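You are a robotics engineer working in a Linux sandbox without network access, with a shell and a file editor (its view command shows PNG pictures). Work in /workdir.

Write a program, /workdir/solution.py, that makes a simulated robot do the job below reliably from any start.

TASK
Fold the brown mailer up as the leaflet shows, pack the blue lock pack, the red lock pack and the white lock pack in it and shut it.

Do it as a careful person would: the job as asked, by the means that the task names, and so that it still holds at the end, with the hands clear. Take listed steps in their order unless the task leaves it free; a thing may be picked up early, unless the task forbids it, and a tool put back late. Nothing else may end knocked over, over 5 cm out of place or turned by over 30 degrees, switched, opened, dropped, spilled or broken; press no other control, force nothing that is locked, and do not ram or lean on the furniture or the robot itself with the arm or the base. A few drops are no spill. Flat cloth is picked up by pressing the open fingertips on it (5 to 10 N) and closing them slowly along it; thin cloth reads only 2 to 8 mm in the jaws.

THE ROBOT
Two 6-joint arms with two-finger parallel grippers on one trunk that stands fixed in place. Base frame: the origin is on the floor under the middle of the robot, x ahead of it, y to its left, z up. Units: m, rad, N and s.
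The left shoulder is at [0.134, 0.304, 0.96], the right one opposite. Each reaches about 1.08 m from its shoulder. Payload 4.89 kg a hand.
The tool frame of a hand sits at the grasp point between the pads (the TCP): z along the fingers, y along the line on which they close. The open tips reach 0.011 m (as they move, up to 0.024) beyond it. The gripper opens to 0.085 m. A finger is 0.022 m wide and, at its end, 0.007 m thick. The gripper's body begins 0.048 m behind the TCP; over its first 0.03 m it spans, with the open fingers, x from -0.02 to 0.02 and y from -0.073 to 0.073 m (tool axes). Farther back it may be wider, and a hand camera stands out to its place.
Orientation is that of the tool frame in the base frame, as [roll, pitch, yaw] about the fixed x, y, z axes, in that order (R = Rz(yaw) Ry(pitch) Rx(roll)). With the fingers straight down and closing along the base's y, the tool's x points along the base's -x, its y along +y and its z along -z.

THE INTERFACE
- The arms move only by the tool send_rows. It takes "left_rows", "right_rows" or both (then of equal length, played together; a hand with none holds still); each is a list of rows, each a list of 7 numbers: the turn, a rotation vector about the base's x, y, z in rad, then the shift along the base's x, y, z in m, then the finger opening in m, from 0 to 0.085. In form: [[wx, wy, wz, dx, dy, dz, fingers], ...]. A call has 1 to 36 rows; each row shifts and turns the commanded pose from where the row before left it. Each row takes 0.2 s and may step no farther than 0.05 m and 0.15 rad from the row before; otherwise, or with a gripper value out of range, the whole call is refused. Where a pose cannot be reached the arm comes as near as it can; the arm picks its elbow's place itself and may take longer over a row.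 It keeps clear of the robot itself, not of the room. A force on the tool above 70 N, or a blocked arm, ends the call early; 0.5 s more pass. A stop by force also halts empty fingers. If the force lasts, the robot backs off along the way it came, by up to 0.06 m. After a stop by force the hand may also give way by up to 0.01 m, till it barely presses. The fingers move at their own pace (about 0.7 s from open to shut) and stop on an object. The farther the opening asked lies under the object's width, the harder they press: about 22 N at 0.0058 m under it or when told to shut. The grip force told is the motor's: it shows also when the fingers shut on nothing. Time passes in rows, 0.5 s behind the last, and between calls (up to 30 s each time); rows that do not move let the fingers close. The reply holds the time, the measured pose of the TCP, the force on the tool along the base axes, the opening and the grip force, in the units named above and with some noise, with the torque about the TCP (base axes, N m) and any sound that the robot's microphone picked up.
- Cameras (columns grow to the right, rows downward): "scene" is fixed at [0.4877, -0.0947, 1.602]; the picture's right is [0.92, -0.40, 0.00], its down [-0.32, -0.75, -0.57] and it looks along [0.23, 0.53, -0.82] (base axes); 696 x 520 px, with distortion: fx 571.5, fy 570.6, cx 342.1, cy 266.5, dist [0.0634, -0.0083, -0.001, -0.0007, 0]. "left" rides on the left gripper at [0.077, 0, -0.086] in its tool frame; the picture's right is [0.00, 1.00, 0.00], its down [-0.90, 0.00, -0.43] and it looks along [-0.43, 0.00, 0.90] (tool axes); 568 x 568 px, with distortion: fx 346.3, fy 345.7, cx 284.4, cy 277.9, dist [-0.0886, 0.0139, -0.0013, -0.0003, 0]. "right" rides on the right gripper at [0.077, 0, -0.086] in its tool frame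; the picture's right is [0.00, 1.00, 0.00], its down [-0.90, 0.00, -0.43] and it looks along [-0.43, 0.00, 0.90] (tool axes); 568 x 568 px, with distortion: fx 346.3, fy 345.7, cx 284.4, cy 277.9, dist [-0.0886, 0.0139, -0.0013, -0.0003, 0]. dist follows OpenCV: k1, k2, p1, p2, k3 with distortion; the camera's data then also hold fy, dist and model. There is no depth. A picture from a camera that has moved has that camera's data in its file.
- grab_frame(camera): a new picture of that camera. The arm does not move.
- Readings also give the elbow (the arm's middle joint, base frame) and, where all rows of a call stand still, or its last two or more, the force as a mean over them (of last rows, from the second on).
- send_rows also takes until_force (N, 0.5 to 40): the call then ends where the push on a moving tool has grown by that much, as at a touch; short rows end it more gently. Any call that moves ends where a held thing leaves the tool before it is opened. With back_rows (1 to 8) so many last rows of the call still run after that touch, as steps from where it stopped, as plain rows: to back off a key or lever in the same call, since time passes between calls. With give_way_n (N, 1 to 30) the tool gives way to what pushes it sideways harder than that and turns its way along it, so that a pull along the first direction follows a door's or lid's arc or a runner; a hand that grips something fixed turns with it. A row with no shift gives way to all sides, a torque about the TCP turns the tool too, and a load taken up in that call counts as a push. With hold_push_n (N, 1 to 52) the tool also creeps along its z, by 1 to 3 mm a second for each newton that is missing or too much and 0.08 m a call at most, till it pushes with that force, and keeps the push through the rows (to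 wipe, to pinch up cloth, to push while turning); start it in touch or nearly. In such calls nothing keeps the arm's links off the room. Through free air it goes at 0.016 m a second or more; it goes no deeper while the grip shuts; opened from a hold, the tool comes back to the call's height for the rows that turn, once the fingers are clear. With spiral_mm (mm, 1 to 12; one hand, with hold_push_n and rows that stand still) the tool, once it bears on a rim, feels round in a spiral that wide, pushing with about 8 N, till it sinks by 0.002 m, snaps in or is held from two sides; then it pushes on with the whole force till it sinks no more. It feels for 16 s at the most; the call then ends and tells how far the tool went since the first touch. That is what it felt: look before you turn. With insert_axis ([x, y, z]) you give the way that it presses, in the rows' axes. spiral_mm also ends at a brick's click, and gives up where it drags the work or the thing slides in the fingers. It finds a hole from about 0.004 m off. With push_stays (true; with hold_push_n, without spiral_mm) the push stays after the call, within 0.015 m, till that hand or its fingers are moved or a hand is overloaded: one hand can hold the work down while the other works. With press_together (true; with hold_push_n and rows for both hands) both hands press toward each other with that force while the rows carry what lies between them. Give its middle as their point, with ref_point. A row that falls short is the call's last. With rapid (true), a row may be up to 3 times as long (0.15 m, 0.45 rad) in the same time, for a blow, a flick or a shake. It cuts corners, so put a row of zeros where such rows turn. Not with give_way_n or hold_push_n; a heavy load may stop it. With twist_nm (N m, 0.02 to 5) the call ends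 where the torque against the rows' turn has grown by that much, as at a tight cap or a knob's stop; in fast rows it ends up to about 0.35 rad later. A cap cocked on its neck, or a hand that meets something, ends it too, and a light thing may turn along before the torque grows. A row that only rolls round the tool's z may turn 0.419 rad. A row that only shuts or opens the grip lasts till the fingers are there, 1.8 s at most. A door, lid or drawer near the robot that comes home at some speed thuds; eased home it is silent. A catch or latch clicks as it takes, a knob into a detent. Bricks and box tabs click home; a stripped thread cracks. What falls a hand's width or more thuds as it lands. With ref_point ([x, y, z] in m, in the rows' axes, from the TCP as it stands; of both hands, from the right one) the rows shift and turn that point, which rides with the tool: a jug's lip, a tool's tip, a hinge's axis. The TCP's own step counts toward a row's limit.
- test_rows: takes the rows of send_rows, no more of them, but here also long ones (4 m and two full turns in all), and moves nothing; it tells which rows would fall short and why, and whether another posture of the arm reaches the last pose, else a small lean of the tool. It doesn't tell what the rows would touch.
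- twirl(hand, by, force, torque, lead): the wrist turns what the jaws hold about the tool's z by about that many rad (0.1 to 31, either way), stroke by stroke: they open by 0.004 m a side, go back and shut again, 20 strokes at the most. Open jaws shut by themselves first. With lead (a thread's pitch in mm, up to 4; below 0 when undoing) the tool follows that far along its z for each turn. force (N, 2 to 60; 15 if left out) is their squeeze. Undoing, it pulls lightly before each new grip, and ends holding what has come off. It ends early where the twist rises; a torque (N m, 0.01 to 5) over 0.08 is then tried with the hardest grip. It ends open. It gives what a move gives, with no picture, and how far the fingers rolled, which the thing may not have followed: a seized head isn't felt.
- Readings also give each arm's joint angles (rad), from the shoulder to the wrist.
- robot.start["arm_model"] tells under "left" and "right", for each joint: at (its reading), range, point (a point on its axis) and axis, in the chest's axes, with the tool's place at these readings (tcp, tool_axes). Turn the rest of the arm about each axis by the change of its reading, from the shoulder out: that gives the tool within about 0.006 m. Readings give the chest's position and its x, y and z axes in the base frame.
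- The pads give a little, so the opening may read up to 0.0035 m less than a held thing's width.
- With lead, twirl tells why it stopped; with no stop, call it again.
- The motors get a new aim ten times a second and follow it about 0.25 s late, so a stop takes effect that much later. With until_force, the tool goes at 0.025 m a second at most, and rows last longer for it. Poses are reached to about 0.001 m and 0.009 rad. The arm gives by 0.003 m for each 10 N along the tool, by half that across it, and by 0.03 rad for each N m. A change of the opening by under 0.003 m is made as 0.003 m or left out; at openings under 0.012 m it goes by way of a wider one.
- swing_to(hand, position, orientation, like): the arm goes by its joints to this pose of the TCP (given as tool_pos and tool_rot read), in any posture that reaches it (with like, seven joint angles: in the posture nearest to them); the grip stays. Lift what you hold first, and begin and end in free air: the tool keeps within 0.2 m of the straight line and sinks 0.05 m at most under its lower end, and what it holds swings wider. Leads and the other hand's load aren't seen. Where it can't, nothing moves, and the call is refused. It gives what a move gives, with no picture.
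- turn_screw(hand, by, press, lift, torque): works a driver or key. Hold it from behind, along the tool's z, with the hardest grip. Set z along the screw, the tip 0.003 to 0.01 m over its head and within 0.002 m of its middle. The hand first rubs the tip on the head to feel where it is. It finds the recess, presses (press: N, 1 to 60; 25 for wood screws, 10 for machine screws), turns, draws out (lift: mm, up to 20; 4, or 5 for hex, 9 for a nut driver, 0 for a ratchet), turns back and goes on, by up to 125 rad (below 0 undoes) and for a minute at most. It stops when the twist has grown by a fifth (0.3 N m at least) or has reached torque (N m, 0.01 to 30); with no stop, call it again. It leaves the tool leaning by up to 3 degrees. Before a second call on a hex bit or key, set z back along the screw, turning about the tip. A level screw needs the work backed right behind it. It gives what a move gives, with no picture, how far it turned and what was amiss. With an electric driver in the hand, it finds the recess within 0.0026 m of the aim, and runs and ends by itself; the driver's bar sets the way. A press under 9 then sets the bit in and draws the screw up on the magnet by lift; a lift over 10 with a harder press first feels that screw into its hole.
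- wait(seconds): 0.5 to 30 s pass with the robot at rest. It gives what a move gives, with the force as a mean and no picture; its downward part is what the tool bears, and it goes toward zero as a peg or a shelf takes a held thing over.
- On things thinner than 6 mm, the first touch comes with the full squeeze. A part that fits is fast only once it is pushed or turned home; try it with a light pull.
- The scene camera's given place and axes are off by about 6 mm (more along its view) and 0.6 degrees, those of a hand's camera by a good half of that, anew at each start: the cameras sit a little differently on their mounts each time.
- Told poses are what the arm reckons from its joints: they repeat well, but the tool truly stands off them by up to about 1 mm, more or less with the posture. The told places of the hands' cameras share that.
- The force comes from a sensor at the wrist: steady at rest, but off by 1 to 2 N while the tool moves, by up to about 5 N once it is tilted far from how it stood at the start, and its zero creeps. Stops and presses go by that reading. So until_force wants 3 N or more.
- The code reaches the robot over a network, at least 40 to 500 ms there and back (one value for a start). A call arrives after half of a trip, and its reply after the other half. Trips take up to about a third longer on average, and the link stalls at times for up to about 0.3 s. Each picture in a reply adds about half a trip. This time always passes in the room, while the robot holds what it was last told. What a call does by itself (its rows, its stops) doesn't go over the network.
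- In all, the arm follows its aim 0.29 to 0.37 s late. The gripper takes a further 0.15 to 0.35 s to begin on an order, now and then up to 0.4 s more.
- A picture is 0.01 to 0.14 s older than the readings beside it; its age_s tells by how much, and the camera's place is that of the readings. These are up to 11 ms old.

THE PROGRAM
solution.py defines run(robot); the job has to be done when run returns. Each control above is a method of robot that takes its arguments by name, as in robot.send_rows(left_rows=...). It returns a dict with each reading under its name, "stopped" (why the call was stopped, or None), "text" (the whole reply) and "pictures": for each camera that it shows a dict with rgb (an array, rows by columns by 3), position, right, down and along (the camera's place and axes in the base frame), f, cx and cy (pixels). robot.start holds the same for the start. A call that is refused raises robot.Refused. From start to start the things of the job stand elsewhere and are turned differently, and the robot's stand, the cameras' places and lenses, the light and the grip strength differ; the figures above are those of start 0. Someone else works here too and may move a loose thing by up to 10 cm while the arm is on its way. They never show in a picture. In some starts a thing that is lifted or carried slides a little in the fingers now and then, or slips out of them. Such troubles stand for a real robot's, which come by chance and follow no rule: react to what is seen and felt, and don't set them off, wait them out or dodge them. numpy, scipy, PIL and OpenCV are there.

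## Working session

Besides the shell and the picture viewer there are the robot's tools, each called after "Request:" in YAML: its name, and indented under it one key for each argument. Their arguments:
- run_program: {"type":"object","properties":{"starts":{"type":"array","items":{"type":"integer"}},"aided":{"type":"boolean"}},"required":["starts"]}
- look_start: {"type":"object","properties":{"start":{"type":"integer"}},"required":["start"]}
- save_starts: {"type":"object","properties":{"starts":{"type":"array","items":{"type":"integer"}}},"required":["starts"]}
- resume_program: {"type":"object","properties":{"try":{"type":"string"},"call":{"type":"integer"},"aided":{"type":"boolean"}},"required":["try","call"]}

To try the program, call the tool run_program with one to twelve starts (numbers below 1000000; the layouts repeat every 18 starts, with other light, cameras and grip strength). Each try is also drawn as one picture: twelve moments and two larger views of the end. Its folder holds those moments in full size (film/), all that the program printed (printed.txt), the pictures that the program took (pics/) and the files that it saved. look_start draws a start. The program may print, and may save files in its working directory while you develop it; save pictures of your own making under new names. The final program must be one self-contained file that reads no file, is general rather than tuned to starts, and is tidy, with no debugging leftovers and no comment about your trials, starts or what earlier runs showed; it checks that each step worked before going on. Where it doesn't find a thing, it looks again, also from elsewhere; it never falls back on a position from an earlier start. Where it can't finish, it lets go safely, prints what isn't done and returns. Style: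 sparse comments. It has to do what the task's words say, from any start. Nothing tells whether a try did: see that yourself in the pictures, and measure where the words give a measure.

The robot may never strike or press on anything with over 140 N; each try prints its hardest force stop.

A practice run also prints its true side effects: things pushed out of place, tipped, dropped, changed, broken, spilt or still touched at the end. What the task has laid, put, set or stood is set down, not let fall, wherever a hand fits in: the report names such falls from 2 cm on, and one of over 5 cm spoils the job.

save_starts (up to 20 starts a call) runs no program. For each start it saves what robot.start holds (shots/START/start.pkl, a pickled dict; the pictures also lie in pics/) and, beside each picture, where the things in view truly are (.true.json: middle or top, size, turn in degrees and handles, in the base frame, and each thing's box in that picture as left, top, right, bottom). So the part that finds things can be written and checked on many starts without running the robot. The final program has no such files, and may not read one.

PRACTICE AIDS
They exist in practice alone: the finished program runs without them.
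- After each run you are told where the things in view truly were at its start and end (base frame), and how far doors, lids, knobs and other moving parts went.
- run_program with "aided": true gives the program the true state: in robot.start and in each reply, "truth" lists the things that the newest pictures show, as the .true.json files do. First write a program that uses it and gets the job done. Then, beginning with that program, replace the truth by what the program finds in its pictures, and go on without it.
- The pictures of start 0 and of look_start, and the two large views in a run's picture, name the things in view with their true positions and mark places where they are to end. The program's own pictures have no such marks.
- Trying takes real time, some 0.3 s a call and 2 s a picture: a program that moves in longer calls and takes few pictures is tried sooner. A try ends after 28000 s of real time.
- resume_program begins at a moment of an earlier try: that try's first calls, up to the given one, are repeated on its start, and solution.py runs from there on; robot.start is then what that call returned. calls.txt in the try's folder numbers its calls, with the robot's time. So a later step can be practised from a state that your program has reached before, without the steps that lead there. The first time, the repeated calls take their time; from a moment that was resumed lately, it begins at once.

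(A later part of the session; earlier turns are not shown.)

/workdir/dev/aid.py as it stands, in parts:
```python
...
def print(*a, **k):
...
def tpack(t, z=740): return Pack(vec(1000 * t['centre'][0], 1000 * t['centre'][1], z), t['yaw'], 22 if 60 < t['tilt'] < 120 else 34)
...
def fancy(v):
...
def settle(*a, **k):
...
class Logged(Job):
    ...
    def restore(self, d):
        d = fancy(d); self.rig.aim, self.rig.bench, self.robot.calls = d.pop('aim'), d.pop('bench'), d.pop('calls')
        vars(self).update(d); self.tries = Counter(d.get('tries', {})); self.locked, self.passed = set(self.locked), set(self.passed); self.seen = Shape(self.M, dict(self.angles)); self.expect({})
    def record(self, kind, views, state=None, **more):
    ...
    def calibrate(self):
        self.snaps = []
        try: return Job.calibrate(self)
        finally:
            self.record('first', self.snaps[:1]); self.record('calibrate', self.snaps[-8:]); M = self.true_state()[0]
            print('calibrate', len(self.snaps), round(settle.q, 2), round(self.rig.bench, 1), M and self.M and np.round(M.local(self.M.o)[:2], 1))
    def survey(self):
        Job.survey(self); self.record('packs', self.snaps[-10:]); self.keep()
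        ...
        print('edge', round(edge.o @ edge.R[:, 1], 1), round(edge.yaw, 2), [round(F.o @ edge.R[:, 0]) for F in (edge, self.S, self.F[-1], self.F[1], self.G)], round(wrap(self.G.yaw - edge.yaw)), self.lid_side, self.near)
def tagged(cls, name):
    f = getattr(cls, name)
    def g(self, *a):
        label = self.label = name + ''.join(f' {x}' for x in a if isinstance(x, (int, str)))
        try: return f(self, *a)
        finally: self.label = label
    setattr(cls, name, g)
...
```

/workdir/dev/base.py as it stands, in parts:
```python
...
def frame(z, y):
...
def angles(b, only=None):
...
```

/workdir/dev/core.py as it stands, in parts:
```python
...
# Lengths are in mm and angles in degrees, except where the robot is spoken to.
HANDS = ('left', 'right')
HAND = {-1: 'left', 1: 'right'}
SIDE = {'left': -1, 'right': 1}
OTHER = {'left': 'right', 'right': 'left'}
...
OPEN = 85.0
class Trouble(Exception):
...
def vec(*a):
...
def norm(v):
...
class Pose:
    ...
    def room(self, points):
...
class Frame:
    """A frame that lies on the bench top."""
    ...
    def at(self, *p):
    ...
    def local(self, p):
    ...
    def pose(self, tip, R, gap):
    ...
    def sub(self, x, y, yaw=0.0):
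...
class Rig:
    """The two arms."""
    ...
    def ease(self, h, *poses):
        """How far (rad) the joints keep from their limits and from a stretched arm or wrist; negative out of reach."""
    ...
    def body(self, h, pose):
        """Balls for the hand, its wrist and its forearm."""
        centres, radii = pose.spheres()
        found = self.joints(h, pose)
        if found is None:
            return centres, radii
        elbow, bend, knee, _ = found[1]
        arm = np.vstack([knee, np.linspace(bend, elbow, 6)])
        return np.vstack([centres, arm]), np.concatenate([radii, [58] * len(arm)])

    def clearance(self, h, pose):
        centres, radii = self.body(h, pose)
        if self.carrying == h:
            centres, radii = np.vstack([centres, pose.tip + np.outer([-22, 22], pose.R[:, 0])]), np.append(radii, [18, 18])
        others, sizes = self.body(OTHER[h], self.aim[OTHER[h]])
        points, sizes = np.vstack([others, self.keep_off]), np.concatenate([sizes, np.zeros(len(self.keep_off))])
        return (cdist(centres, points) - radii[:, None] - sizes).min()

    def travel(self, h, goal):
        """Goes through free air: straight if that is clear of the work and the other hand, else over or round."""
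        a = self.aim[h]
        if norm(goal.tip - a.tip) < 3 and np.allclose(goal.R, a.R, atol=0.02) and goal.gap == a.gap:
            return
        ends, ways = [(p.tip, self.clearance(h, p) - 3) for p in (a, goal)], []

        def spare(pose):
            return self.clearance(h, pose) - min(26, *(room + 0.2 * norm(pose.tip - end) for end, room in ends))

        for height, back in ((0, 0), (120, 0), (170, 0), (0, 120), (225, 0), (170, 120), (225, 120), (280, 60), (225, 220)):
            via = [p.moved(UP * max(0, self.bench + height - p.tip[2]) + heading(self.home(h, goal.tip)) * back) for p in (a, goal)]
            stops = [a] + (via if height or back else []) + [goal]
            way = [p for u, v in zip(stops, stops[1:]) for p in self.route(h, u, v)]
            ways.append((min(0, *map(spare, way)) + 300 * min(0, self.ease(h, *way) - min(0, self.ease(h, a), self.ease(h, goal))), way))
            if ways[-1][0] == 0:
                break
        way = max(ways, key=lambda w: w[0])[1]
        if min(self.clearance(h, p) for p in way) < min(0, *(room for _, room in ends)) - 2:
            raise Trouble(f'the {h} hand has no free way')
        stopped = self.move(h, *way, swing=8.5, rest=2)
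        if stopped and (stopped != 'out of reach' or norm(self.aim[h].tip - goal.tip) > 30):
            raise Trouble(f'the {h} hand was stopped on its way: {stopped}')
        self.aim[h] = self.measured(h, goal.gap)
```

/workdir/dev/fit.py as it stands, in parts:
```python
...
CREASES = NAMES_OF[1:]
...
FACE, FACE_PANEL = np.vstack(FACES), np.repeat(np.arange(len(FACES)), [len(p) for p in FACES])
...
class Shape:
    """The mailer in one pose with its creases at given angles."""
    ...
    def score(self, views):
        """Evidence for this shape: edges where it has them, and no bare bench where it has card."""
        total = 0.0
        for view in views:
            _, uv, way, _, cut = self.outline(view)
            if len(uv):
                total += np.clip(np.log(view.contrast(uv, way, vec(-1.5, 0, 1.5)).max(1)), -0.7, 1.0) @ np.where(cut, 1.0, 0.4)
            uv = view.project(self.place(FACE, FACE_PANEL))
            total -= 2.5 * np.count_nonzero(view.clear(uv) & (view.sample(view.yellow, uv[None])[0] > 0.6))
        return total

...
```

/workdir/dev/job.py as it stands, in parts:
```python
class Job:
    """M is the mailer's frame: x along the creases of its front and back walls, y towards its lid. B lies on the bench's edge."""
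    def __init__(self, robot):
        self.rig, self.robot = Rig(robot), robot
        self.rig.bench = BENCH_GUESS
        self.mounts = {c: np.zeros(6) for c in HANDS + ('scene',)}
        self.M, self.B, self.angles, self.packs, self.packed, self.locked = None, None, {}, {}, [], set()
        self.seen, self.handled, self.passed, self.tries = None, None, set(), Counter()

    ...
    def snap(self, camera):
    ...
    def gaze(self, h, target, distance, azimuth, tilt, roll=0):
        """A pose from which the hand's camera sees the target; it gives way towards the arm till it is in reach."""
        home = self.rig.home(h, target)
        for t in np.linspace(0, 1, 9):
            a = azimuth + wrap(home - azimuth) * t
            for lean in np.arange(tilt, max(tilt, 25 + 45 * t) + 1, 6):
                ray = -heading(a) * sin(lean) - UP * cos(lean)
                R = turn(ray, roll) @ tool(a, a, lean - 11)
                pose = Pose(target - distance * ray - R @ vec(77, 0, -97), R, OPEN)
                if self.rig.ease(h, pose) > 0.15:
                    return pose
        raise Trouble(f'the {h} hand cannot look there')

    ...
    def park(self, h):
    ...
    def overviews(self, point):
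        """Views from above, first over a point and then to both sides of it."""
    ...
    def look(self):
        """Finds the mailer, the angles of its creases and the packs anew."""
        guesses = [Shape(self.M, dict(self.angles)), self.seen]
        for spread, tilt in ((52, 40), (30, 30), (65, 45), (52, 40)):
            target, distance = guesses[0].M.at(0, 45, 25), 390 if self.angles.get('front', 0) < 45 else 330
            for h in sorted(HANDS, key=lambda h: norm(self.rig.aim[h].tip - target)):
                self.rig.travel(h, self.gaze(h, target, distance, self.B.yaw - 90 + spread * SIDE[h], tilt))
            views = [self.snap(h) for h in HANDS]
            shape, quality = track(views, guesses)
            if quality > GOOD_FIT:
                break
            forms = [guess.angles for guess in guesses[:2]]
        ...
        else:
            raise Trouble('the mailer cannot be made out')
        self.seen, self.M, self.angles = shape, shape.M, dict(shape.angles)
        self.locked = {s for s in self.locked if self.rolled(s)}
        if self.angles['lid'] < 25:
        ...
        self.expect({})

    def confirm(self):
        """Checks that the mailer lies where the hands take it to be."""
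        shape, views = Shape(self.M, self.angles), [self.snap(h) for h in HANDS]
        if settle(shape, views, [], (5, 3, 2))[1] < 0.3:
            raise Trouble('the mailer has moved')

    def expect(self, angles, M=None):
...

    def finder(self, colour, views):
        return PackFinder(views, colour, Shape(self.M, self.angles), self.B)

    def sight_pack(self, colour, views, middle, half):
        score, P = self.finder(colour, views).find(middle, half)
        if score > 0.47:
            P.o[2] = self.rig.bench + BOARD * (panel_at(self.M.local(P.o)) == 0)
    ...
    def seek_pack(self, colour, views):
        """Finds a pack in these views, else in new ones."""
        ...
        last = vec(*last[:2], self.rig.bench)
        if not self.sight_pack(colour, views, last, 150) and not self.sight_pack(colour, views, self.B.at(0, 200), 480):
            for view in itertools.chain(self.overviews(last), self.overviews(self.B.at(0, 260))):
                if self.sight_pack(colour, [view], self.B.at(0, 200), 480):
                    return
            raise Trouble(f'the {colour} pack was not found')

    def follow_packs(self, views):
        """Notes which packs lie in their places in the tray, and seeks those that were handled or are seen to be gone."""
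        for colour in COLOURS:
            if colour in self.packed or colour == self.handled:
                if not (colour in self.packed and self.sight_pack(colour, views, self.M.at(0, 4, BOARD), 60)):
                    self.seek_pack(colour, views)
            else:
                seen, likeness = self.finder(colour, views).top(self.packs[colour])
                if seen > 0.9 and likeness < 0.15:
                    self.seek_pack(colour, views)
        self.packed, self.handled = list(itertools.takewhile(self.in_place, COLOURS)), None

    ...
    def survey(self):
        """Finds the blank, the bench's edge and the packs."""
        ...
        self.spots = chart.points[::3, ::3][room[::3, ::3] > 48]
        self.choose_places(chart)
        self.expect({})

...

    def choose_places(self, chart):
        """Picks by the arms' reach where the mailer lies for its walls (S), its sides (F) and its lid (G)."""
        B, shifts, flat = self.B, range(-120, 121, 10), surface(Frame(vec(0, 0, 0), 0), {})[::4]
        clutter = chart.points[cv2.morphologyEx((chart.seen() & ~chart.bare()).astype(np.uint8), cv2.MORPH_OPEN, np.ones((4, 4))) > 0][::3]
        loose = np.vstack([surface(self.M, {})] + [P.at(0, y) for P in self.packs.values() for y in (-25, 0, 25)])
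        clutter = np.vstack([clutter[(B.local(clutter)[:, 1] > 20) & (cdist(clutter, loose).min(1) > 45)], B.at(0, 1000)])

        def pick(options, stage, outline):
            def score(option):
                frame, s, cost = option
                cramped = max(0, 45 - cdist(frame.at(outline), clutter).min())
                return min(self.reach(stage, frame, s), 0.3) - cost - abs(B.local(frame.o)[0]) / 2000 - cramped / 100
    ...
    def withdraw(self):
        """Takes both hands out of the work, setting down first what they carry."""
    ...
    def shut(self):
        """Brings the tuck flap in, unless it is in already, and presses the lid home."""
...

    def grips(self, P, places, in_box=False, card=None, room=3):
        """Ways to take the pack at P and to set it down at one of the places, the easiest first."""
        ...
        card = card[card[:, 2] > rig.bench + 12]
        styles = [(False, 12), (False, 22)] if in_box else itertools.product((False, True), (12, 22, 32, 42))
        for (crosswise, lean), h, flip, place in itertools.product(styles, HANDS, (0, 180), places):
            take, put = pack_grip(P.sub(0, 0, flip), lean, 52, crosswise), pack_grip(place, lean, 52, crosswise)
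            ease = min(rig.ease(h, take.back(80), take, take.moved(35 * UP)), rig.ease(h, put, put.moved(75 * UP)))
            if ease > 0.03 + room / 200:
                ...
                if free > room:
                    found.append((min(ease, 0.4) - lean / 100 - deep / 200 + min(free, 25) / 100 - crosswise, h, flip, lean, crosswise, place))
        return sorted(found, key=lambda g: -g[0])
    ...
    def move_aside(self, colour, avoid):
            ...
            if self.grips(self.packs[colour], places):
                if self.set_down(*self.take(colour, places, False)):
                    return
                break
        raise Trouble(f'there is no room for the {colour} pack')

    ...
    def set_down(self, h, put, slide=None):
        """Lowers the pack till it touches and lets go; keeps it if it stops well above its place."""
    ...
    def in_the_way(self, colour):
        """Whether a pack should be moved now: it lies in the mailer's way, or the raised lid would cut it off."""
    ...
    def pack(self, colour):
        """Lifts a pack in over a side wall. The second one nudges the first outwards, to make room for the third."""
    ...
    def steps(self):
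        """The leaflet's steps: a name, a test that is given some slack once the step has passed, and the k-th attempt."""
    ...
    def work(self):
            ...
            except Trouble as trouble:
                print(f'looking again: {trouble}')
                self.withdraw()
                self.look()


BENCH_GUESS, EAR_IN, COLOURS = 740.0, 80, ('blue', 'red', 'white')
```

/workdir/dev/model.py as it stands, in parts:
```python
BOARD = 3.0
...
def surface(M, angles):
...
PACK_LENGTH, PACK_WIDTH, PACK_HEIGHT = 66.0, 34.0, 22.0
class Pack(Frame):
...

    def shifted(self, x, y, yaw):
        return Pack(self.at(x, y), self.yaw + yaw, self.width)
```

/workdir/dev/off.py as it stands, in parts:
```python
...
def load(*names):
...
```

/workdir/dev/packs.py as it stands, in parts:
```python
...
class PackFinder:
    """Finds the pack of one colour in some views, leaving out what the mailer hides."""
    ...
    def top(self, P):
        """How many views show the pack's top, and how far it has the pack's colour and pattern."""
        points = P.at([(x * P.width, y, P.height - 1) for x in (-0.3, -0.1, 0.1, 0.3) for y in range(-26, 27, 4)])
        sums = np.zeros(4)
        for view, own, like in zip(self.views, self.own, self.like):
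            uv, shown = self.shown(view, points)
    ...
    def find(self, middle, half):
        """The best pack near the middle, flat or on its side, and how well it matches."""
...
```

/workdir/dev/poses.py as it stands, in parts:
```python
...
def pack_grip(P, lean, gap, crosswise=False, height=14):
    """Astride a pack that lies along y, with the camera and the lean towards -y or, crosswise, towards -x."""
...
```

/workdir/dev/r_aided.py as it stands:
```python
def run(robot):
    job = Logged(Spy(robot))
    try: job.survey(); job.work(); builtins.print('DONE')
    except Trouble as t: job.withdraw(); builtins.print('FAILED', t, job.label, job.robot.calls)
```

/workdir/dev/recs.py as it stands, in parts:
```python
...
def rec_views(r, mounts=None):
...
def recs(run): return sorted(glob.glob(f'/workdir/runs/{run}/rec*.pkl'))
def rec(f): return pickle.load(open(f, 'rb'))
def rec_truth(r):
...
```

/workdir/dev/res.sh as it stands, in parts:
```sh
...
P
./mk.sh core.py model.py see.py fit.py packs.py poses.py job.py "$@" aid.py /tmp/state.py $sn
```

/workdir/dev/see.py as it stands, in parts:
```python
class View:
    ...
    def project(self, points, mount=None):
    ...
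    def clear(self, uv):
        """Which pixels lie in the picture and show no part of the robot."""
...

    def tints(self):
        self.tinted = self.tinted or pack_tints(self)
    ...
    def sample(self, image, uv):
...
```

```bash
cd /workdir/dev && export OMP_NUM_THREADS=1 OPENBLAS_NUM_THREADS=1 && cat > v15.py <<'P'
exec(open('/workdir/dev/recs.py').read())
ims=[]
for f in sorted(glob.glob(f'/workdir/runs/{sys.argv[1]}*/rec*.pkl')):
    r=rec(f)
    if r['kind']!='follow' or not r['views']: continue
    st=fancy(r['state']); V=rec_views(r,st['mounts'])[:2]; M,a,T=rec_truth(r)
    if M is None: continue
    S=Shape(Frame(vec(*M.o[:2],st['M'].o[2]),M.yaw),{**st['angles'],**a})
    if S.angles.get('lid',0)>25: continue
    for c,P in st['packs'].items():
        if c in st['packed'] or c==st['handled']: continue
        F=PackFinder(V,c,S,st['B']); seen,like=F.top(P)
        if seen>.9 and like<.3:
            t=T.get(c+' lock pack'); print(f[14:25],f[-7:-4],c,round(seen,2),round(like,2),t and np.round(tpack(t).local(P.o)[:2]),[np.round(PackFinder([v],c,S,st['B']).top(P),2) for v in V])
            row=[]
            for v in V:
                uv=v.project(P.at([(x*17,y*33,21) for x,y in((-1,-1),(1,-1),(1,1),(-1,1))])); c0=np.clip(uv.mean(0).astype(int)-50,0,468)
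                im=cv2.resize(v.picture['rgb'][c0[1]:c0[1]+100,c0[0]:c0[0]+100,::-1],None,fx=3,fy=3,interpolation=cv2.INTER_CUBIC); cv2.polylines(im,[((uv-c0)*3).astype(np.int32)],True,(0,0,255)); row.append(im)
            ims.append(np.hstack(row))
ims=ims[:9]; ims+=[0*ims[0]]*(-len(ims)%3)
cv2.imwrite('m0.png',np.vstack([np.hstack(ims[i:i+3]) for i in range(0,len(ims),3)]))
P
python3 v15.py 047
```

```text
047_start55 022 white 1.0 0.27 [-3.  8.] [array([1.  , 0.27]), array([0., 0.])]
047_start55 026 white 1.0 0.21 [-3.  8.] [array([1.  , 0.21]), array([0., 0.])]
047_start56 010 blue 1.11 0.0 [-3. -2.] [array([0.11, 0.  ]), array([1., 0.])]
047_start60 010 blue 1.0 0.0 [-0.  0.] [array([0., 0.]), array([1., 0.])]
047_start65 013 blue 1.55 0.22 [-16.  20.] [array([0.55, 0.  ]), array([1.  , 0.95])]
047_start65 015 blue 1.7 0.25 [-16.  20.] [array([0.7, 0. ]), array([1.  , 0.97])]
047_start65 019 blue 1.34 0.0 [-16.  20.] [array([0.68, 0.  ]), array([0.66, 0.  ])]
```

View /workdir/dev/m0.png

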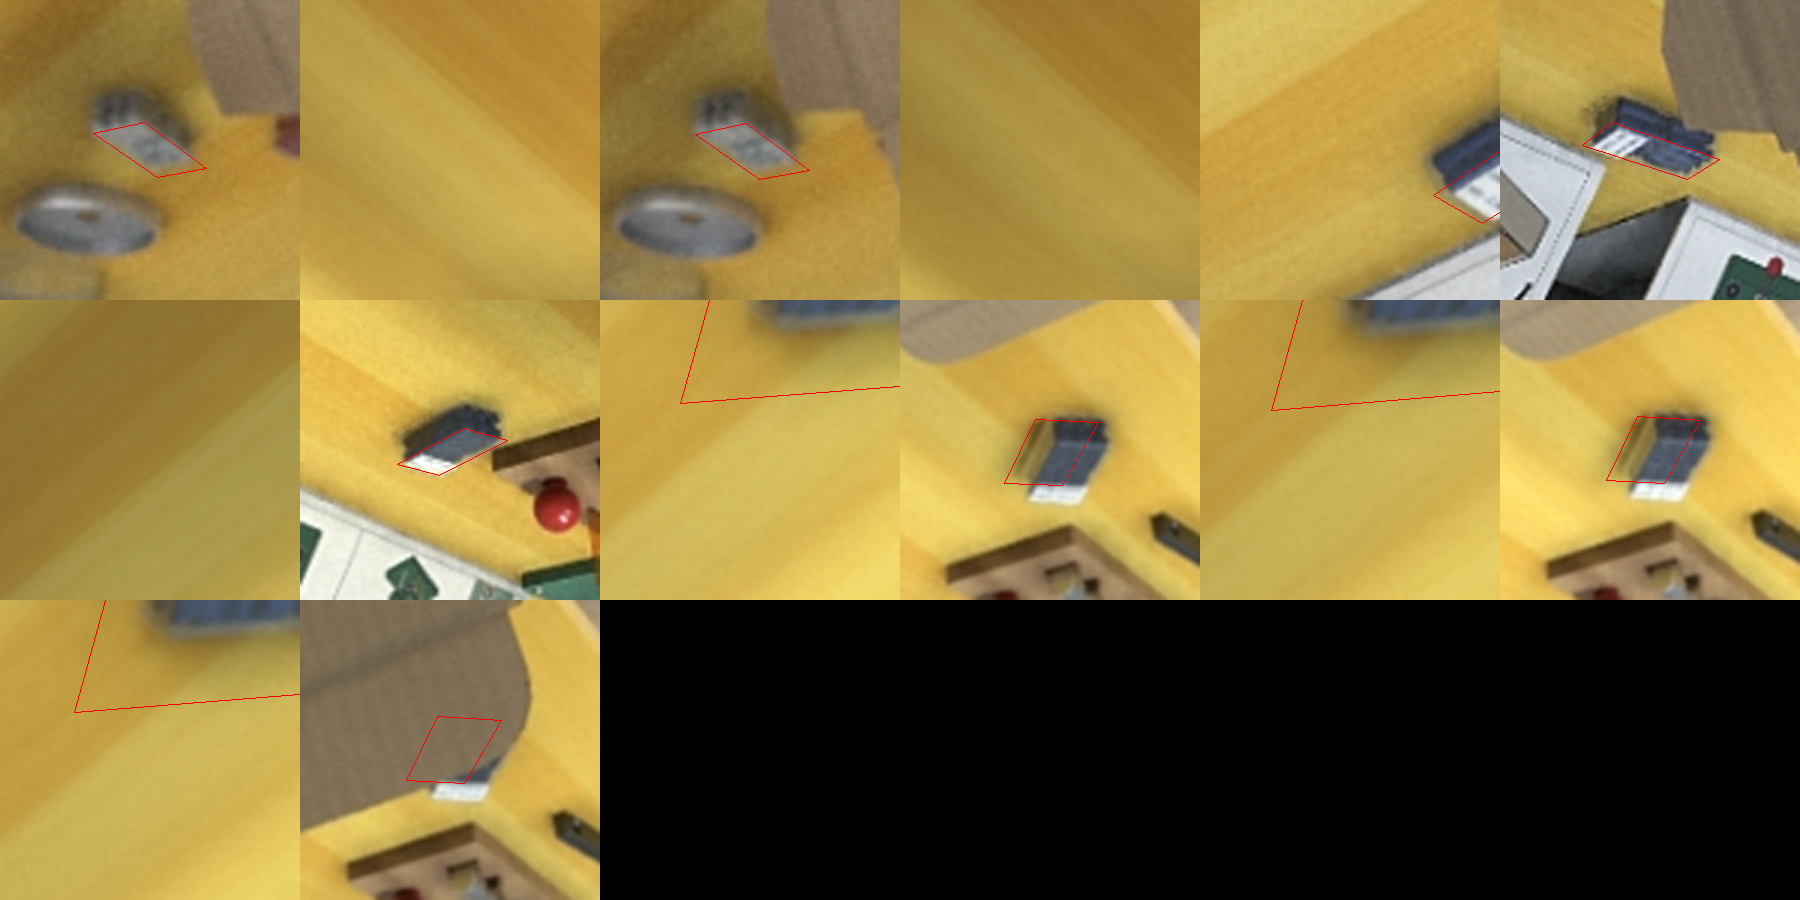

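```bash
cd /workdir/runs && cut -c1-190 047_start55/log.txt | grep -v confirm; echo; cut -c1-190 047_start65/log.txt | grep -v confirm
```

```text
calibrate 9 0.95 740.7 [ 0.3 -1.2]
edge 576.4 -134.86 [-423, -393, -323, -443, -383] 15 -1 1
   [35] row 6 (right hand): touch; the commanded pose now 
[41 t=113 r4] move_aside blue: B[ -1. 216.] 180 off(0,-0,0) q[0.93] 
move the red pack out of the way: the red pack is not in the fingers
   [53] red PACK ERR [-6.  2.] 34.0 0
[53 t=145 r6] move_aside red: B[ -1. 216.] 180 off(0,-0,0) q[0.92] 
   [58] row 4 (right hand): touch; the commanded pose now 
move the red pack out of the way: the right hand was stopped: stopped in row 4 (right hand): the force on the tool changed by as much as was asked; the commanded pose now lies on the row's l
   [64] red PACK ERR [-5.  2.] 34.0 0
[64 t=181 r8] move_aside red: B[ -1. 216.] 180 off(-0,0,0) q[0.92] 
   [73] row 6 (right hand): touch; the commanded pose now 
[79 t=227 r9] move_aside red: B[ -1. 216.] 180 off(-0,0,-0) q[0.92] 
[95 t=268 r11] drag: B[ 32. 156.] 136 off(3,-16,-2) q[0.9] Li=5
[111 t=307 r13] drag: B[31. 41.] 86 off(6,-1,-4) q[0.86] Lfe=-4 Li=10 Ri=5 ERR Li=-0+10
[127 t=344 r15] drag: B[32. 37.] 91 off(2,-2,1) q[0.88] 
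[153 t=424 r17] fold_wall 1 158: B[34. 38.] 91 off(1,-2,-0) q[0.86] ba=91 li=-22 Lbe=-36 Li=8 Rbe=-36 ERR Li=-0+8
[180 t=505 r18] fold_wall -1 158: B[32. 39.] 91 off(1,1,-0) q[0.85] fr=88 ba=82 Lfe=-31 Rfe=-29 ERR Li=-0+8
[191 t=544 r19] carry: B[100.  12.] 0 off(-0,1,0) q[0.85] Ri=5
[218 t=621 r21] fold_ears -1 162: B[98. 12.] 0 off(-1,-0,-0) q[0.85] fr=83 Lfe=91 Lbe=95
[229 t=658 r22] carry: B[-11.  12.] 0 off(9,1,0) q[0.82] 
[257 t=733 r24] fold_ears 1 162: B[-12.  13.] 0 off(-1,0,-0) q[0.82] Rfe=92 Rbe=94
   [281]  heard: click
[296 t=833 r26] roll_side 1: B[-12.  13.] 0 off(-0,1,0) q[0.8] fr=88 ba=90 tu=-5 Rbe=89 Ro=89 Rt=92 Ri=83
[307 t=868 r27] carry: B[100.  12.] 0 off(-0,1,0) q[0.83] 
   [332]  heard: click
[347 t=960 r28] roll_side -1: B[100.  13.] 0 off(0,1,0) q[0.81] Lbe=89 Lo=90 Lt=92 Li=84
[358 t=994 r29] carry: B[40. 74.] 15 off(-0,1,-0) q[0.76] 
[381 t=1049 r30] fold_wing -1 163: B[39. 72.] 17 off(-1,-2,2) q[0.78] Lw=98
[402 t=1104 r31] fold_tuck 115: B[39. 74.] 18 off(-0,1,1) q[0.76] tu=55
[425 t=1165 r32] fold_wing 1 163: B[39. 74.] 18 off(0,0,0) q[0.77] Rw=92
   [435] row 9 (right hand): touch; the commanded pose now 
[442 t=1211 r33] pack blue: B[39. 74.] 18 off(-0,-0,-0) q[0.76]  b[-39.   6.]
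   [452] row 9 (right hand): touch; the commanded pose now 
[459 t=1257 r34] pack red: B[39. 74.] 18 off(-0,0,0) q[0.73] Li=90 b[-51.   7.] r[-2.  4.]
   [469] row 9 (right hand): touch; the commanded pose now 
[476 t=1306 r35] pack white: B[39. 74.] 18 off(0,-0,-0) q[0.74]  b[-52.   8.] r[-7.  4.] w[42.  7.]
[507 t=1383 r36] shut: B[41. 82.] 21 off(5,7,3) q[0.77] li=91 tu=89 true li=91 tu=89

calibrate 9 0.93 741.4 [0.3 1.2]
edge 575.9 -135.11 [-358, -368, -268, -438, -358] 15 -1 1
   [35] row 6 (right hand): touch; the commanded pose now 
   [41] blue PACK ERR [-16.  20.] 22.0 0
[41 t=104 r5] move_aside blue: B[ -0. 126.] 40 off(0,0,0) q[0.93] 
   [50] row 6 (right hand): touch; the commanded pose now 
   [56] red PACK ERR [9. 2.] 34.0 0
[56 t=146 r7] move_aside red: B[  0. 126.] 40 off(-0,-0,-0) q[0.93] 
[73 t=184 r9] drag: B[-16.  44.] 91 off(9,6,1) q[0.86] Lfe=5 Ri=6
[89 t=216 r11] drag: B[-13.  36.] 90 off(1,3,-0) q[0.86] 
raise the back wall: the mailer has moved
[108 t=255 r13] fold_wall 1 158: B[-13.  36.] 90 off(0,0,0) q[0.86] Li=-4
raise the back wall: the mailer has moved
[127 t=294 r15] fold_wall 1 160: B[-13.  37.] 90 off(0,0,-0) q[0.87] 
   [153] blue not sighted within 150 in 2 views
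   [153] blue not sighted within 480 in 2 views
   [156] blue found 26 mm away
[156 t=380 r19] fold_wall 1 162: B[-12.  37.] 90 off(0,-1,0) q[0.87] ba=92 li=-24 Lbe=-43 Li=4 Rbe=-38
[182 t=454 r20] fold_wall -1 158: B[-13.  39.] 90 off(2,1,-0) q[0.84] fr=89 ba=83 Lfe=-31 Li=9 Rfe=-29 Rw=11 Ri=4 ERR Li=-0+9 ERR Rw=0+11
[193 t=491 r21] carry: B[89. 12.] 0 off(-1,1,0) q[0.86] Lbe=-37 Li=4
[220 t=562 r22] fold_ears -1 162: B[89. 12.] 0 off(-0,-0,0) q[0.85] fr=83 Lfe=90 Lbe=93
[231 t=595 r23] carry: B[-80.  11.] 0 off(0,0,0) q[0.84] 
[259 t=664 r25] fold_ears 1 162: B[-80.  11.] 0 off(-0,-0,0) q[0.81] tu=-4 Rfe=92 Rbe=94
   [284]  heard: click
[299 t=756 r27] roll_side 1: B[-79.  10.] 0 off(1,-1,0) q[0.81] fr=89 ba=90 Rbe=89 Ro=91 Rt=92 Ri=83
[310 t=789 r28] carry: B[90. 13.] 0 off(0,2,0) q[0.83] 
roll the left side over: the mailer has moved
[350 t=873 r31] roll_side -1: B[94. -3.] -2 off(4,-16,-2) q[0.76] Lbe=89 Lo=90 Lt=76 Li=100
   [355]  heard: click
[364 t=897 r32] lock_side -1 34: B[94. -3.] -2 off(-0,-0,-0) q[0.82] 
[375 t=929 r33] carry: B[-0. 75.] 15 off(0,1,-0) q[0.78] 
[397 t=976 r35] fold_wing -1 163: B[-0. 74.] 15 off(-0,-0,0) q[0.8] Lw=94
[418 t=1026 r37] fold_tuck 115: B[-0. 75.] 15 off(0,1,0) q[0.81] tu=50
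[440 t=1078 r38] fold_wing 1 163: B[-0. 75.] 15 off(0,-0,0) q[0.82] Rw=93
   [450] row 9 (left hand): touch; the commanded pose now l
[457 t=1117 r39] pack blue: B[-0. 75.] 15 off(-0,-0,0) q[0.81]  b[-39.   6.]
   [467] row 9 (right hand): touch; the commanded pose now 
[474 t=1161 r40] pack red: B[-0. 75.] 15 off(-0,0,0) q[0.75] Li=106 b[-52.   9.] r[-2.  4.]
   [484] row 9 (right hand): touch; the commanded pose now 
[491 t=1202 r41] pack white: B[-0. 75.] 15 off(0,0,0) q[0.78]  b[-52.  10.] r[-8.  6.] w[41.  5.]
[524 t=1276 r43] shut: B[-1. 76.] 15 off(-0,1,-0) q[0.69] li=87 tu=84 Lt=85 Li=92 Rfe=80 Rbe=80 Rt=85 Ri=93 ERR li=92-5 true li=92
```

```bash
cd /workdir/runs/047_start55 && sed -n 40,76p calls.txt | tr '\n' ';'; ls pics | grep png | head -40 | tr '\n' ' '; python3 - <<'P'
import pickle
for n in (3,4,5,6,7,8,9):
    r=pickle.load(open(f'rec{n:03d}.pkl','rb')); t=r['truth'].get('red lock pack'); print(n,r['kind'],r['label'],t and (t['centre'],t['yaw'],t['tilt']), r['state']['packs'].get('red'))
P
```

```text
40 113.7 s grab_frame;41 114.2 s grab_frame;42 123.5 s send_rows;43 126.0 s send_rows;44 126.3 s grab_frame;45 128.5 s send_rows;46 131.0 s send_rows;47 133.2 s send_rows;48 134.7 s send_rows;49 136.6 s send_rows;50 139.2 s send_rows;51 144.9 s send_rows;52 145.2 s grab_frame;53 145.7 s grab_frame;54 155.2 s send_rows;55 160.8 s send_rows;56 161.1 s grab_frame;57 162.7 s send_rows;58 165.7 s send_rows;59 167.2 s send_rows;60 169.2 s send_rows;61 174.9 s send_rows;62 180.7 s send_rows;63 180.9 s grab_frame;64 181.4 s grab_frame;65 190.7 s send_rows;66 196.2 s send_rows;67 196.5 s grab_frame;68 198.9 s send_rows;69 201.5 s send_rows;70 204.3 s send_rows;71 205.6 s send_rows;72 211.0 s send_rows;73 213.4 s send_rows;74 215.7 s send_rows;75 218.1 s send_rows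;76 221.0 s send_rows;000_left.png 000_right.png 000_scene.png 004_scene.png 007_left.png 009_left.png 012_left.png 014_left.png 018_right.png 021_right.png 023_right.png 026_right.png 030_left.png 034_right.png 039_right.png 054_left.png 055_right.png 059_right.png 069_left.png 070_right.png 074_right.png 083_left.png 084_right.png 088_right.png 102_left.png 103_right.png 111_left.png 112_right.png 120_left.png 121_right.png 129_left.png 130_right.png 138_left.png 139_right.png 147_left.png 148_right.png 156_left.png 157_right.png 166_left.png 168_right.png 3 packs  ([0.593, -0.337, 0.751], -80.0, 0) ('K', [595.1283206797, -335.9634199582697, 740.6837871010199], np.float64(103.0), 34.0)
4 follow move_aside blue ([0.593, -0.337, 0.751], -80.0, 0) ('K', [595.1283206797, -335.9634199582697, 740.6837871010199], np.float64(103.0), 34.0)
5 pack move_aside red ([0.604, -0.394, 0.751], -77.0, 0) ('K', [604.9720750175411, -387.84007424892064, 740.6837871010199], np.float64(116.0), 34.0)
6 follow move_aside red ([0.604, -0.394, 0.751], -77.0, 0) ('K', [591.6072571532802, -338.64146403893926, 740.6837871010199], np.float64(99.0), 34.0)
7 pack move_aside red ([0.604, -0.394, 0.751], -77.0, 0) ('K', [604.6903975773662, -388.35178565953726, 740.6837871010199], np.float64(117.0), 34.0)
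8 follow move_aside red ([0.604, -0.394, 0.751], -77.0, 0) ('K', [605.9380008438302, -393.58125520381816, 740.6837871010199], np.int64(105), 34.0)
9 follow move_aside red ([0.718, -0.478, 0.751], 45.0, 0) ('K', [716.2551702472178, -477.3224231363626, 740.6837871010199], np.float64(-134.86272544791024), 34.0)
```

```bash
cd /workdir/runs/047_start55/pics && python3 /workdir/dev/mont.py /workdir/dev/m0.png 3 500 059_right.png 074_right.png 088_right.png; python3 - <<'P'
import json
for n in ('059','074','088'):
    d=json.load(open(f'{n}_right.json')); print(n,{k:[round(x,3) for x in v] for k,v in d.items() if k in('position','along','right')})
P
```

```text
059 {'position': [0.487, -0.36, 0.912], 'right': [-0.228, 0.974, -0.001], 'along': [0.592, 0.138, -0.794]}
074 {'position': [0.705, -0.341, 0.911], 'right': [0.44, -0.898, -0.005], 'along': [-0.549, -0.264, -0.793]}
088 {'position': [0.704, -0.339, 0.911], 'right': [0.46, -0.888, -0.002], 'along': [-0.541, -0.279, -0.793]}
```

View /workdir/dev/m0.png

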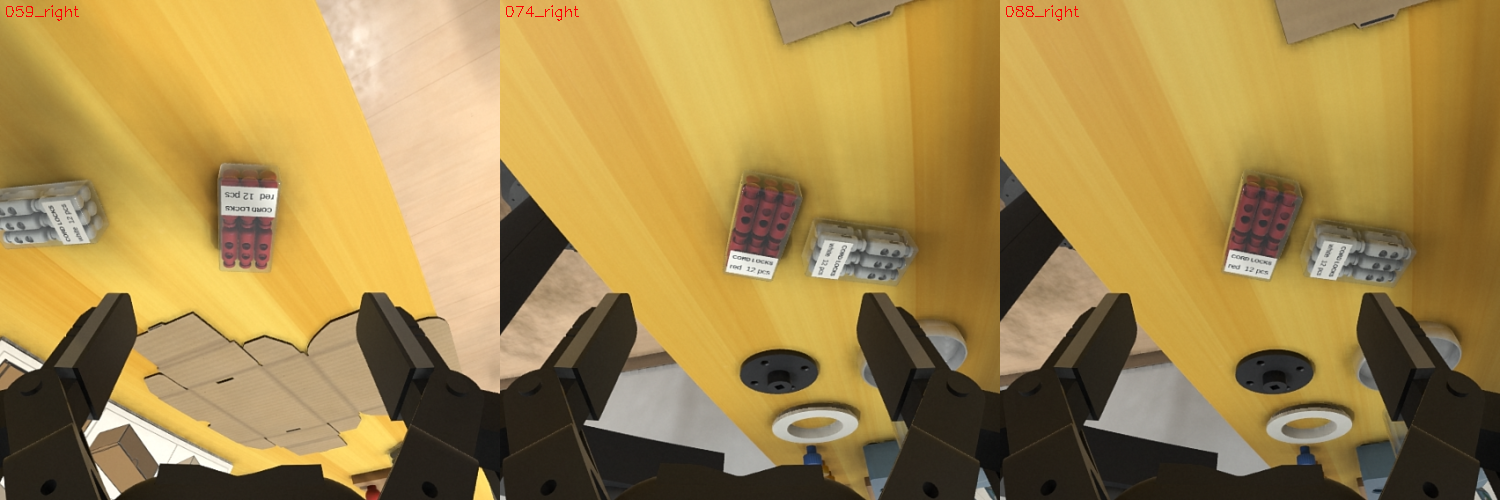

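```bash
cd /workdir/dev && cp job.py /tmp/job_prev.py && python3 - <<'P'
from sub import sub
import re
# arms
sub('core.py', '''        """Balls for the hand, its wrist and its forearm."""''', '''        """Balls for the hand and its arm."""''')
sub('core.py', "arm = np.vstack([knee, np.linspace(bend, elbow, 6)])", "arm = np.vstack([knee, np.linspace(bend, elbow, 6), np.linspace(elbow, self.base[h], 5)[1:-1]])")
sub('core.py', """    def clearance(self, h, pose):
        centres, radii = self.body(h, pose)
        if self.carrying == h:
            centres, radii = np.vstack([centres, pose.tip + np.outer([-22, 22], pose.R[:, 0])]), np.append(radii, [18, 18])
        others, sizes = self.body(OTHER[h], self.aim[OTHER[h]])
        points, sizes = np.vstack([others, self.keep_off]), np.concatenate([sizes, np.zeros(len(self.keep_off))])
        return (cdist(centres, points) - radii[:, None] - sizes).min()
""", """    def apart(self, h, pose):
        (centres, radii), (others, sizes) = self.body(h, pose), self.body(OTHER[h], self.aim[OTHER[h]])
        return (cdist(centres, others) - radii[:, None] - sizes).min()

    def clearance(self, h, pose):
        load = pose.tip + np.outer([-22, 22] * (self.carrying == h), pose.R[:, 0])
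        return min(self.apart(h, pose), pose.room(self.keep_off), cdist(load, self.keep_off).min(initial=200) - 18)
""")
sub('core.py', "        if min(self.clearance(h, p) for p in way) < min(0, *(room for _, room in ends)) - 2:\n", "        if min(self.clearance(h, p) for p in way) < min(0, *(room for _, room in ends)) - 2 or self.apart(h, goal) < -15:\n")
# bare bench tests
sub('see.py', "    def tints(self):", '''    def bare_at(self, points, margin=0):
        """For each of the points that are in sight, whether bare bench shows there and for so many pixels round it."""
        uv = self.project(points)
        yellow = cv2.erode(self.yellow, np.ones((2 * margin + 1,) * 2)) if margin else self.yellow
        return (self.sample(yellow, uv[None])[0] > 0.6)[self.clear(uv)]

    def tints(self):''')
sub('fit.py', """            uv = view.project(self.place(FACE, FACE_PANEL))
            total -= 2.5 * np.count_nonzero(view.clear(uv) & (view.sample(view.yellow, uv[None])[0] > 0.6))
""", """            total -= 2.5 * view.bare_at(self.place(FACE, FACE_PANEL)).sum()
""")
sub('model.py', """    def shifted(self, x, y, yaw):""", """    def top(self, inset=0.0):
        return self.at([(x, y, self.height - 1) for x in np.linspace(-1, 1, 4) * (self.width / 2 - inset)
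                        for y in np.linspace(-1, 1, 13) * (PACK_LENGTH / 2 - inset)])

    def shifted(self, x, y, yaw):""")
sub('packs.py', "        points = P.at([(x * P.width, y, P.height - 1) for x in (-0.3, -0.1, 0.1, 0.3) for y in range(-26, 27, 4)])\n        sums = np.zeros(4)\n", "        points, sums = P.top(0.2 * P.width), np.zeros(4)\n")
sub('job.py', '''        """Checks that the mailer lies where the hands take it to be."""
        shape, views = Shape(self.M, self.angles), [self.snap(h) for h in HANDS]
        if settle(shape, views, [], (5, 3, 2))[1] < 0.3:
            raise Trouble('the mailer has moved')
''', '''        """Checks that no bare bench shows where the hands take the mailer to be."""
        points = Shape(self.M, self.angles).place(FACE, FACE_PANEL)
        bare = np.concatenate([self.snap(camera).bare_at(points, 7) for camera in CAMERAS])
        if bare.sum() > 5 + 0.03 * len(bare):
            raise Trouble('the mailer has moved')
''')
sub('job.py', "self.mounts = {c: np.zeros(6) for c in HANDS + ('scene',)}", "self.mounts = {camera: np.zeros(6) for camera in CAMERAS}")
sub('core.py', "HANDS = ('left', 'right')\n", "HANDS = ('left', 'right')\nCAMERAS = HANDS + ('scene',)\n")
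sub('job.py', """        for colour in COLOURS:
            if colour in self.packed or colour == self.handled:
                if not (colour in self.packed and self.sight_pack(colour, views, self.M.at(0, 4, BOARD), 60)):
                    self.seek_pack(colour, views)
            else:
                seen, likeness = self.finder(colour, views).top(self.packs[colour])
                if seen > 0.9 and likeness < 0.15:
                    self.seek_pack(colour, views)
""", """        for colour in COLOURS:
            if colour in self.packed:
                there = self.sight_pack(colour, views, self.M.at(0, 4, BOARD), 60)
            else:
                there = colour != self.handled and all(view.bare_at(self.packs[colour].top(6)).sum() < 35 for view in views)
            if not there:
                self.seek_pack(colour, [])
""")
sub('job.py', """    def finder(self, colour, views):
        return PackFinder(views, colour, Shape(self.M, self.angles), self.B)

    def sight_pack(self, colour, views, middle, half):
        score, P = self.finder(colour, views).find(middle, half)
""", """    def sight_pack(self, colour, views, middle, half):
        score, P = PackFinder(views, colour, Shape(self.M, self.angles), self.B).find(middle, half)
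""")
sub('job.py', """        if not self.sight_pack(colour, views, last, 150) and not self.sight_pack(colour, views, self.B.at(0, 200), 480):
            for view in itertools.chain(self.overviews(last), self.overviews(self.B.at(0, 260))):
                if self.sight_pack(colour, [view], self.B.at(0, 200), 480):
                    return
            raise Trouble(f'the {colour} pack was not found')
""", """        for view in itertools.chain(views, self.overviews(last), self.overviews(self.B.at(0, 260))):
            if self.sight_pack(colour, [view], last, 150) or self.sight_pack(colour, [view], self.B.at(0, 200), 480):
                return
        raise Trouble(f'the {colour} pack was not found')
""")
sub('job.py', """                if self.set_down(*self.take(colour, places, False)):
                    return
""", """                if self.set_down(*self.take(colour, places, False)):
                    self.handled = None
                    return
""")
sub('job.py', "                if self.rig.ease(h, pose) > 0.15:\n", "                if self.rig.ease(h, pose) > 0.15 and self.rig.apart(h, pose) > 20:\n")
# neighbours
sub('job.py', "        self.choose_places(chart)\n", """        clutter = chart.points[cv2.morphologyEx((chart.seen() & ~chart.bare()).astype(np.uint8), cv2.MORPH_OPEN, np.ones((4, 4))) > 0][::2]
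        loose = np.vstack([surface(self.M, {})] + [P.top() for P in self.packs.values()])
        self.clutter = np.vstack([clutter[(self.B.local(clutter)[:, 1] > 20) & (cdist(clutter[:, :2], loose[:, :2]).min(1) > 25)], self.B.at(0, 1000)])
        self.choose_places()
""")
sub('job.py', "def choose_places(self, chart):", "def choose_places(self):")
sub('job.py', """        clutter = chart.points[cv2.morphologyEx((chart.seen() & ~chart.bare()).astype(np.uint8), cv2.MORPH_OPEN, np.ones((4, 4))) > 0][::3]
        loose = np.vstack([surface(self.M, {})] + [P.at(0, y) for P in self.packs.values() for y in (-25, 0, 25)])
        clutter = np.vstack([clutter[(B.local(clutter)[:, 1] > 20) & (cdist(clutter, loose).min(1) > 45)], B.at(0, 1000)])
""", "")
sub('job.py', "cdist(frame.at(outline), clutter)", "cdist(frame.at(outline), self.clutter)")
sub('job.py', """        styles = [(False, 12), (False, 22)] if in_box else itertools.product((False, True), (12, 22, 32, 42))
        for (crosswise, lean), h, flip, place in itertools.product(styles, HANDS, (0, 180), places):
            take, put = pack_grip(P.sub(0, 0, flip), lean, 52, crosswise), pack_grip(place, lean, 52, crosswise)
""", """        styles = itertools.product((False,) if in_box else (False, True), (12, 22) if in_box else (12, 22, 32, 42))
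        cramped = [self.cramped(P, crosswise) * (room < 10) for crosswise in (False, True)]
        for (crosswise, lean), h, flip, place in itertools.product(styles, HANDS, (0, 180), [] if in_box and cramped[0] else places):
            take, put = (pack_grip(F, lean, OPEN if crosswise else 52, crosswise) for F in (P.sub(0, 0, flip), place))
""")
sub('job.py', "min(free, 25) / 100 - crosswise, h,", "min(free, 25) / 100 - crosswise - cramped[crosswise], h,")
sub('job.py', "    def grips(self, P,", '''    def cramped(self, P, crosswise):
        """By how much the open fingertips lack room beside a pack."""
        beside = np.vstack([self.clutter] + [Q.top() for Q in self.packs.values() if norm(Q.o - P.o) > 15])
        tips = [(along, k * 46) if crosswise else (k * 30, along) for k in (-1, 1) for along in (-8, 0, 8)]
        return max(0.0, 8 - cdist(np.array([P.at(*tip) for tip in tips])[:, :2], beside[:, :2]).min())

    def grips(self, P,''')
# angles always complete
s = open('job.py').read()
s = re.sub(r"self\.angles\.get\((\([^()]*\)|[^(),]+), 0\)", r"self.angles[\1]", s)
s = re.sub(r"self\.angles\[\(([^()]*)\)\]", r"self.angles[\1]", s)
open('job.py', 'w').write(s)
sub('job.py', "self.M, self.B, self.angles, self.packs, self.packed, self.locked = None, None, {}, {}, [], set()", "self.M, self.B, self.angles, self.packs, self.packed, self.locked = None, None, dict.fromkeys(CREASES, 0.0), {}, [], set()")
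sub('job.py', """        self.seen, self.M, self.angles = shape, shape.M, dict(shape.angles)
""", """        self.M, self.angles = shape.M, {c: a * bool(self.angles[c] or abs(a) > 14) for c, a in {**self.angles, **shape.angles}.items()}
        self.seen = Shape(self.M, dict(self.angles))
""")
sub('job.py', "lambda _: self.angles['back'] + self.angles['lid'] > 176, lambda _: self.shut()", "lambda _: self.angles['back'] + self.angles['lid'] > max(171, 180 - 4 * self.tries['shut the lid']), lambda _: self.shut()")
sub('job.py', """                print(f'looking again: {trouble}')
                self.withdraw()
""", """                print(f'looking again: {trouble}')
                self.withdraw()
                for h in HANDS:
                    self.park(h)
""")
sub('aid.py', "vars(self).update(d);", "d['angles'] = {**self.angles, **d['angles']}; d.setdefault('clutter', vec(0, 0, 0)[None]); vars(self).update(d);")
sub('aid.py', """        self.snaps = []
        try: Job.confirm(self)
        finally:
            if settle.q < .55: print('   confirm', round(settle.q, 2)); self.record('confirm', self.snaps)
""", """        self.snaps = []
        try: Job.confirm(self)
        finally:
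            b = [v.bare_at(Shape(self.M, self.angles).place(FACE, FACE_PANEL), 7) for v in self.snaps]
            if sum(x.sum() for x in b) > 3: print('   confirm', [(int(x.sum()), len(x)) for x in b]); self.record('confirm', self.snaps)
""")
sub('aid.py', """    def choose_places(self, chart):
        Job.choose_places(self, chart); edge = self.B""", """    def choose_places(self):
        Job.choose_places(self); edge = self.B""")
sub('aid.py', "def tagged(cls, name):", """_travel = Rig.travel
def travel(self, h, goal):
    a = self.apart(h, goal)
    if a < 5: print(f'   apart {a:.0f}')
    return _travel(self, h, goal)
Rig.travel = travel
def tagged(cls, name):""")
P
grep -n "angles.get\|\.get(" job.py; diff /tmp/job_prev.py job.py | grep -c '^>'
```

```text
54
```

```bash
cd /workdir/dev && python3 - <<'P'
from sub import sub
sub('job.py', "self.cramped(P, crosswise) * (room < 10) for", "self.cramped(P, crosswise) for")
P
./mk.sh core.py model.py see.py fit.py packs.py poses.py job.py aid.py r_aided.py && export OMP_NUM_THREADS=1 OPENBLAS_NUM_THREADS=1 && cat > v16.py <<'P'
# offline smoke test of the planning code on a recorded survey
exec(open('/workdir/dev/recs.py').read())
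r=rec(f'/workdir/runs/{sys.argv[1]}/rec003.pkl'); st=fancy(r['state'])
class R:
    start=start(0); Refused=Exception
job=Job(R()); job.rig.base=r['base']; job.mounts=st['mounts']; V=rec_views(r,job.mounts)
job.rig.bench=st['bench']; job.M=st['M']
job.calibrate=lambda: V[:8]; k=iter(V[8:]); job.view_from=lambda *a: next(k); job.park=lambda h: None
t=time.time(); job.survey(); print(time.time()-t, len(job.clutter), [np.round(job.B.local(F.o)[:2]) for F in (job.S,job.F[-1],job.F[1],job.G)])
for c in COLOURS: print(c, np.round(job.B.local(job.packs[c].o)[:2]), job.cramped(job.packs[c],False), job.cramped(job.packs[c],True), job.in_the_way(c))
for name,done,act in job.steps(): print(name,done(0),end='; ')
print(job.rig.clearance('left',job.rig.aim['left']))
P
for k in 55 56 60 65; do python3 v16.py 047_start$k | cut -c1-300; done
```

```text
9.565554857254028 6109 [array([30., 35.]), array([100.,  11.]), array([-20.,  11.]), array([40., 74.])]
blue [-250.  197.] 0.0 0.0 True
red [241.  82.] 0.0 0.0 True
white [311. 185.] 0.0 0.0 False
move the blue pack out of the way False; move the red pack out of the way False; move the white pack out of the way True; raise the back wall False; raise the front wall False; turn the left ears in False; turn the right ears in False; square the back wall False; roll the right side over False; lock
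10.887374877929688 5888 [array([-0., 35.]), array([-0., 11.]), array([-0., 11.]), array([ 0., 62.])]
blue [-210.  311.] 0.0 0.0 False
red [294. 288.] 0.0 0.0 False
white [205. 218.] 0.0 0.0 True
move the blue pack out of the way True; move the red pack out of the way True; move the white pack out of the way False; raise the back wall False; raise the front wall False; turn the left ears in False; turn the right ears in False; square the back wall False; roll the right side over False; lock 
11.715375900268555 6177 [array([-0., 35.]), array([-10.,  11.]), array([-10.,  11.]), array([ 0., 62.])]
blue [-294.  229.] 0.0 0.0 False
red [282. 177.] 0.0 0.0 False
white [261. 261.] 0.0 0.0 False
move the blue pack out of the way True; move the red pack out of the way True; move the white pack out of the way True; raise the back wall False; raise the front wall False; turn the left ears in False; turn the right ears in False; square the back wall False; roll the right side over False; lock t
9.597389936447144 5915 [array([-10.,  35.]), array([90., 11.]), array([-80.,  11.]), array([-0., 74.])]
blue [-249.  139.] 0.0 0.0 True
red [226. 130.] 0.0 0.0 True
white [232. 231.] 0.0 0.0 False
move the blue pack out of the way False; move the red pack out of the way False; move the white pack out of the way True; raise the back wall False; raise the front wall False; turn the left ears in False; turn the right ears in False; square the back wall False; roll the right side over False; lock
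```

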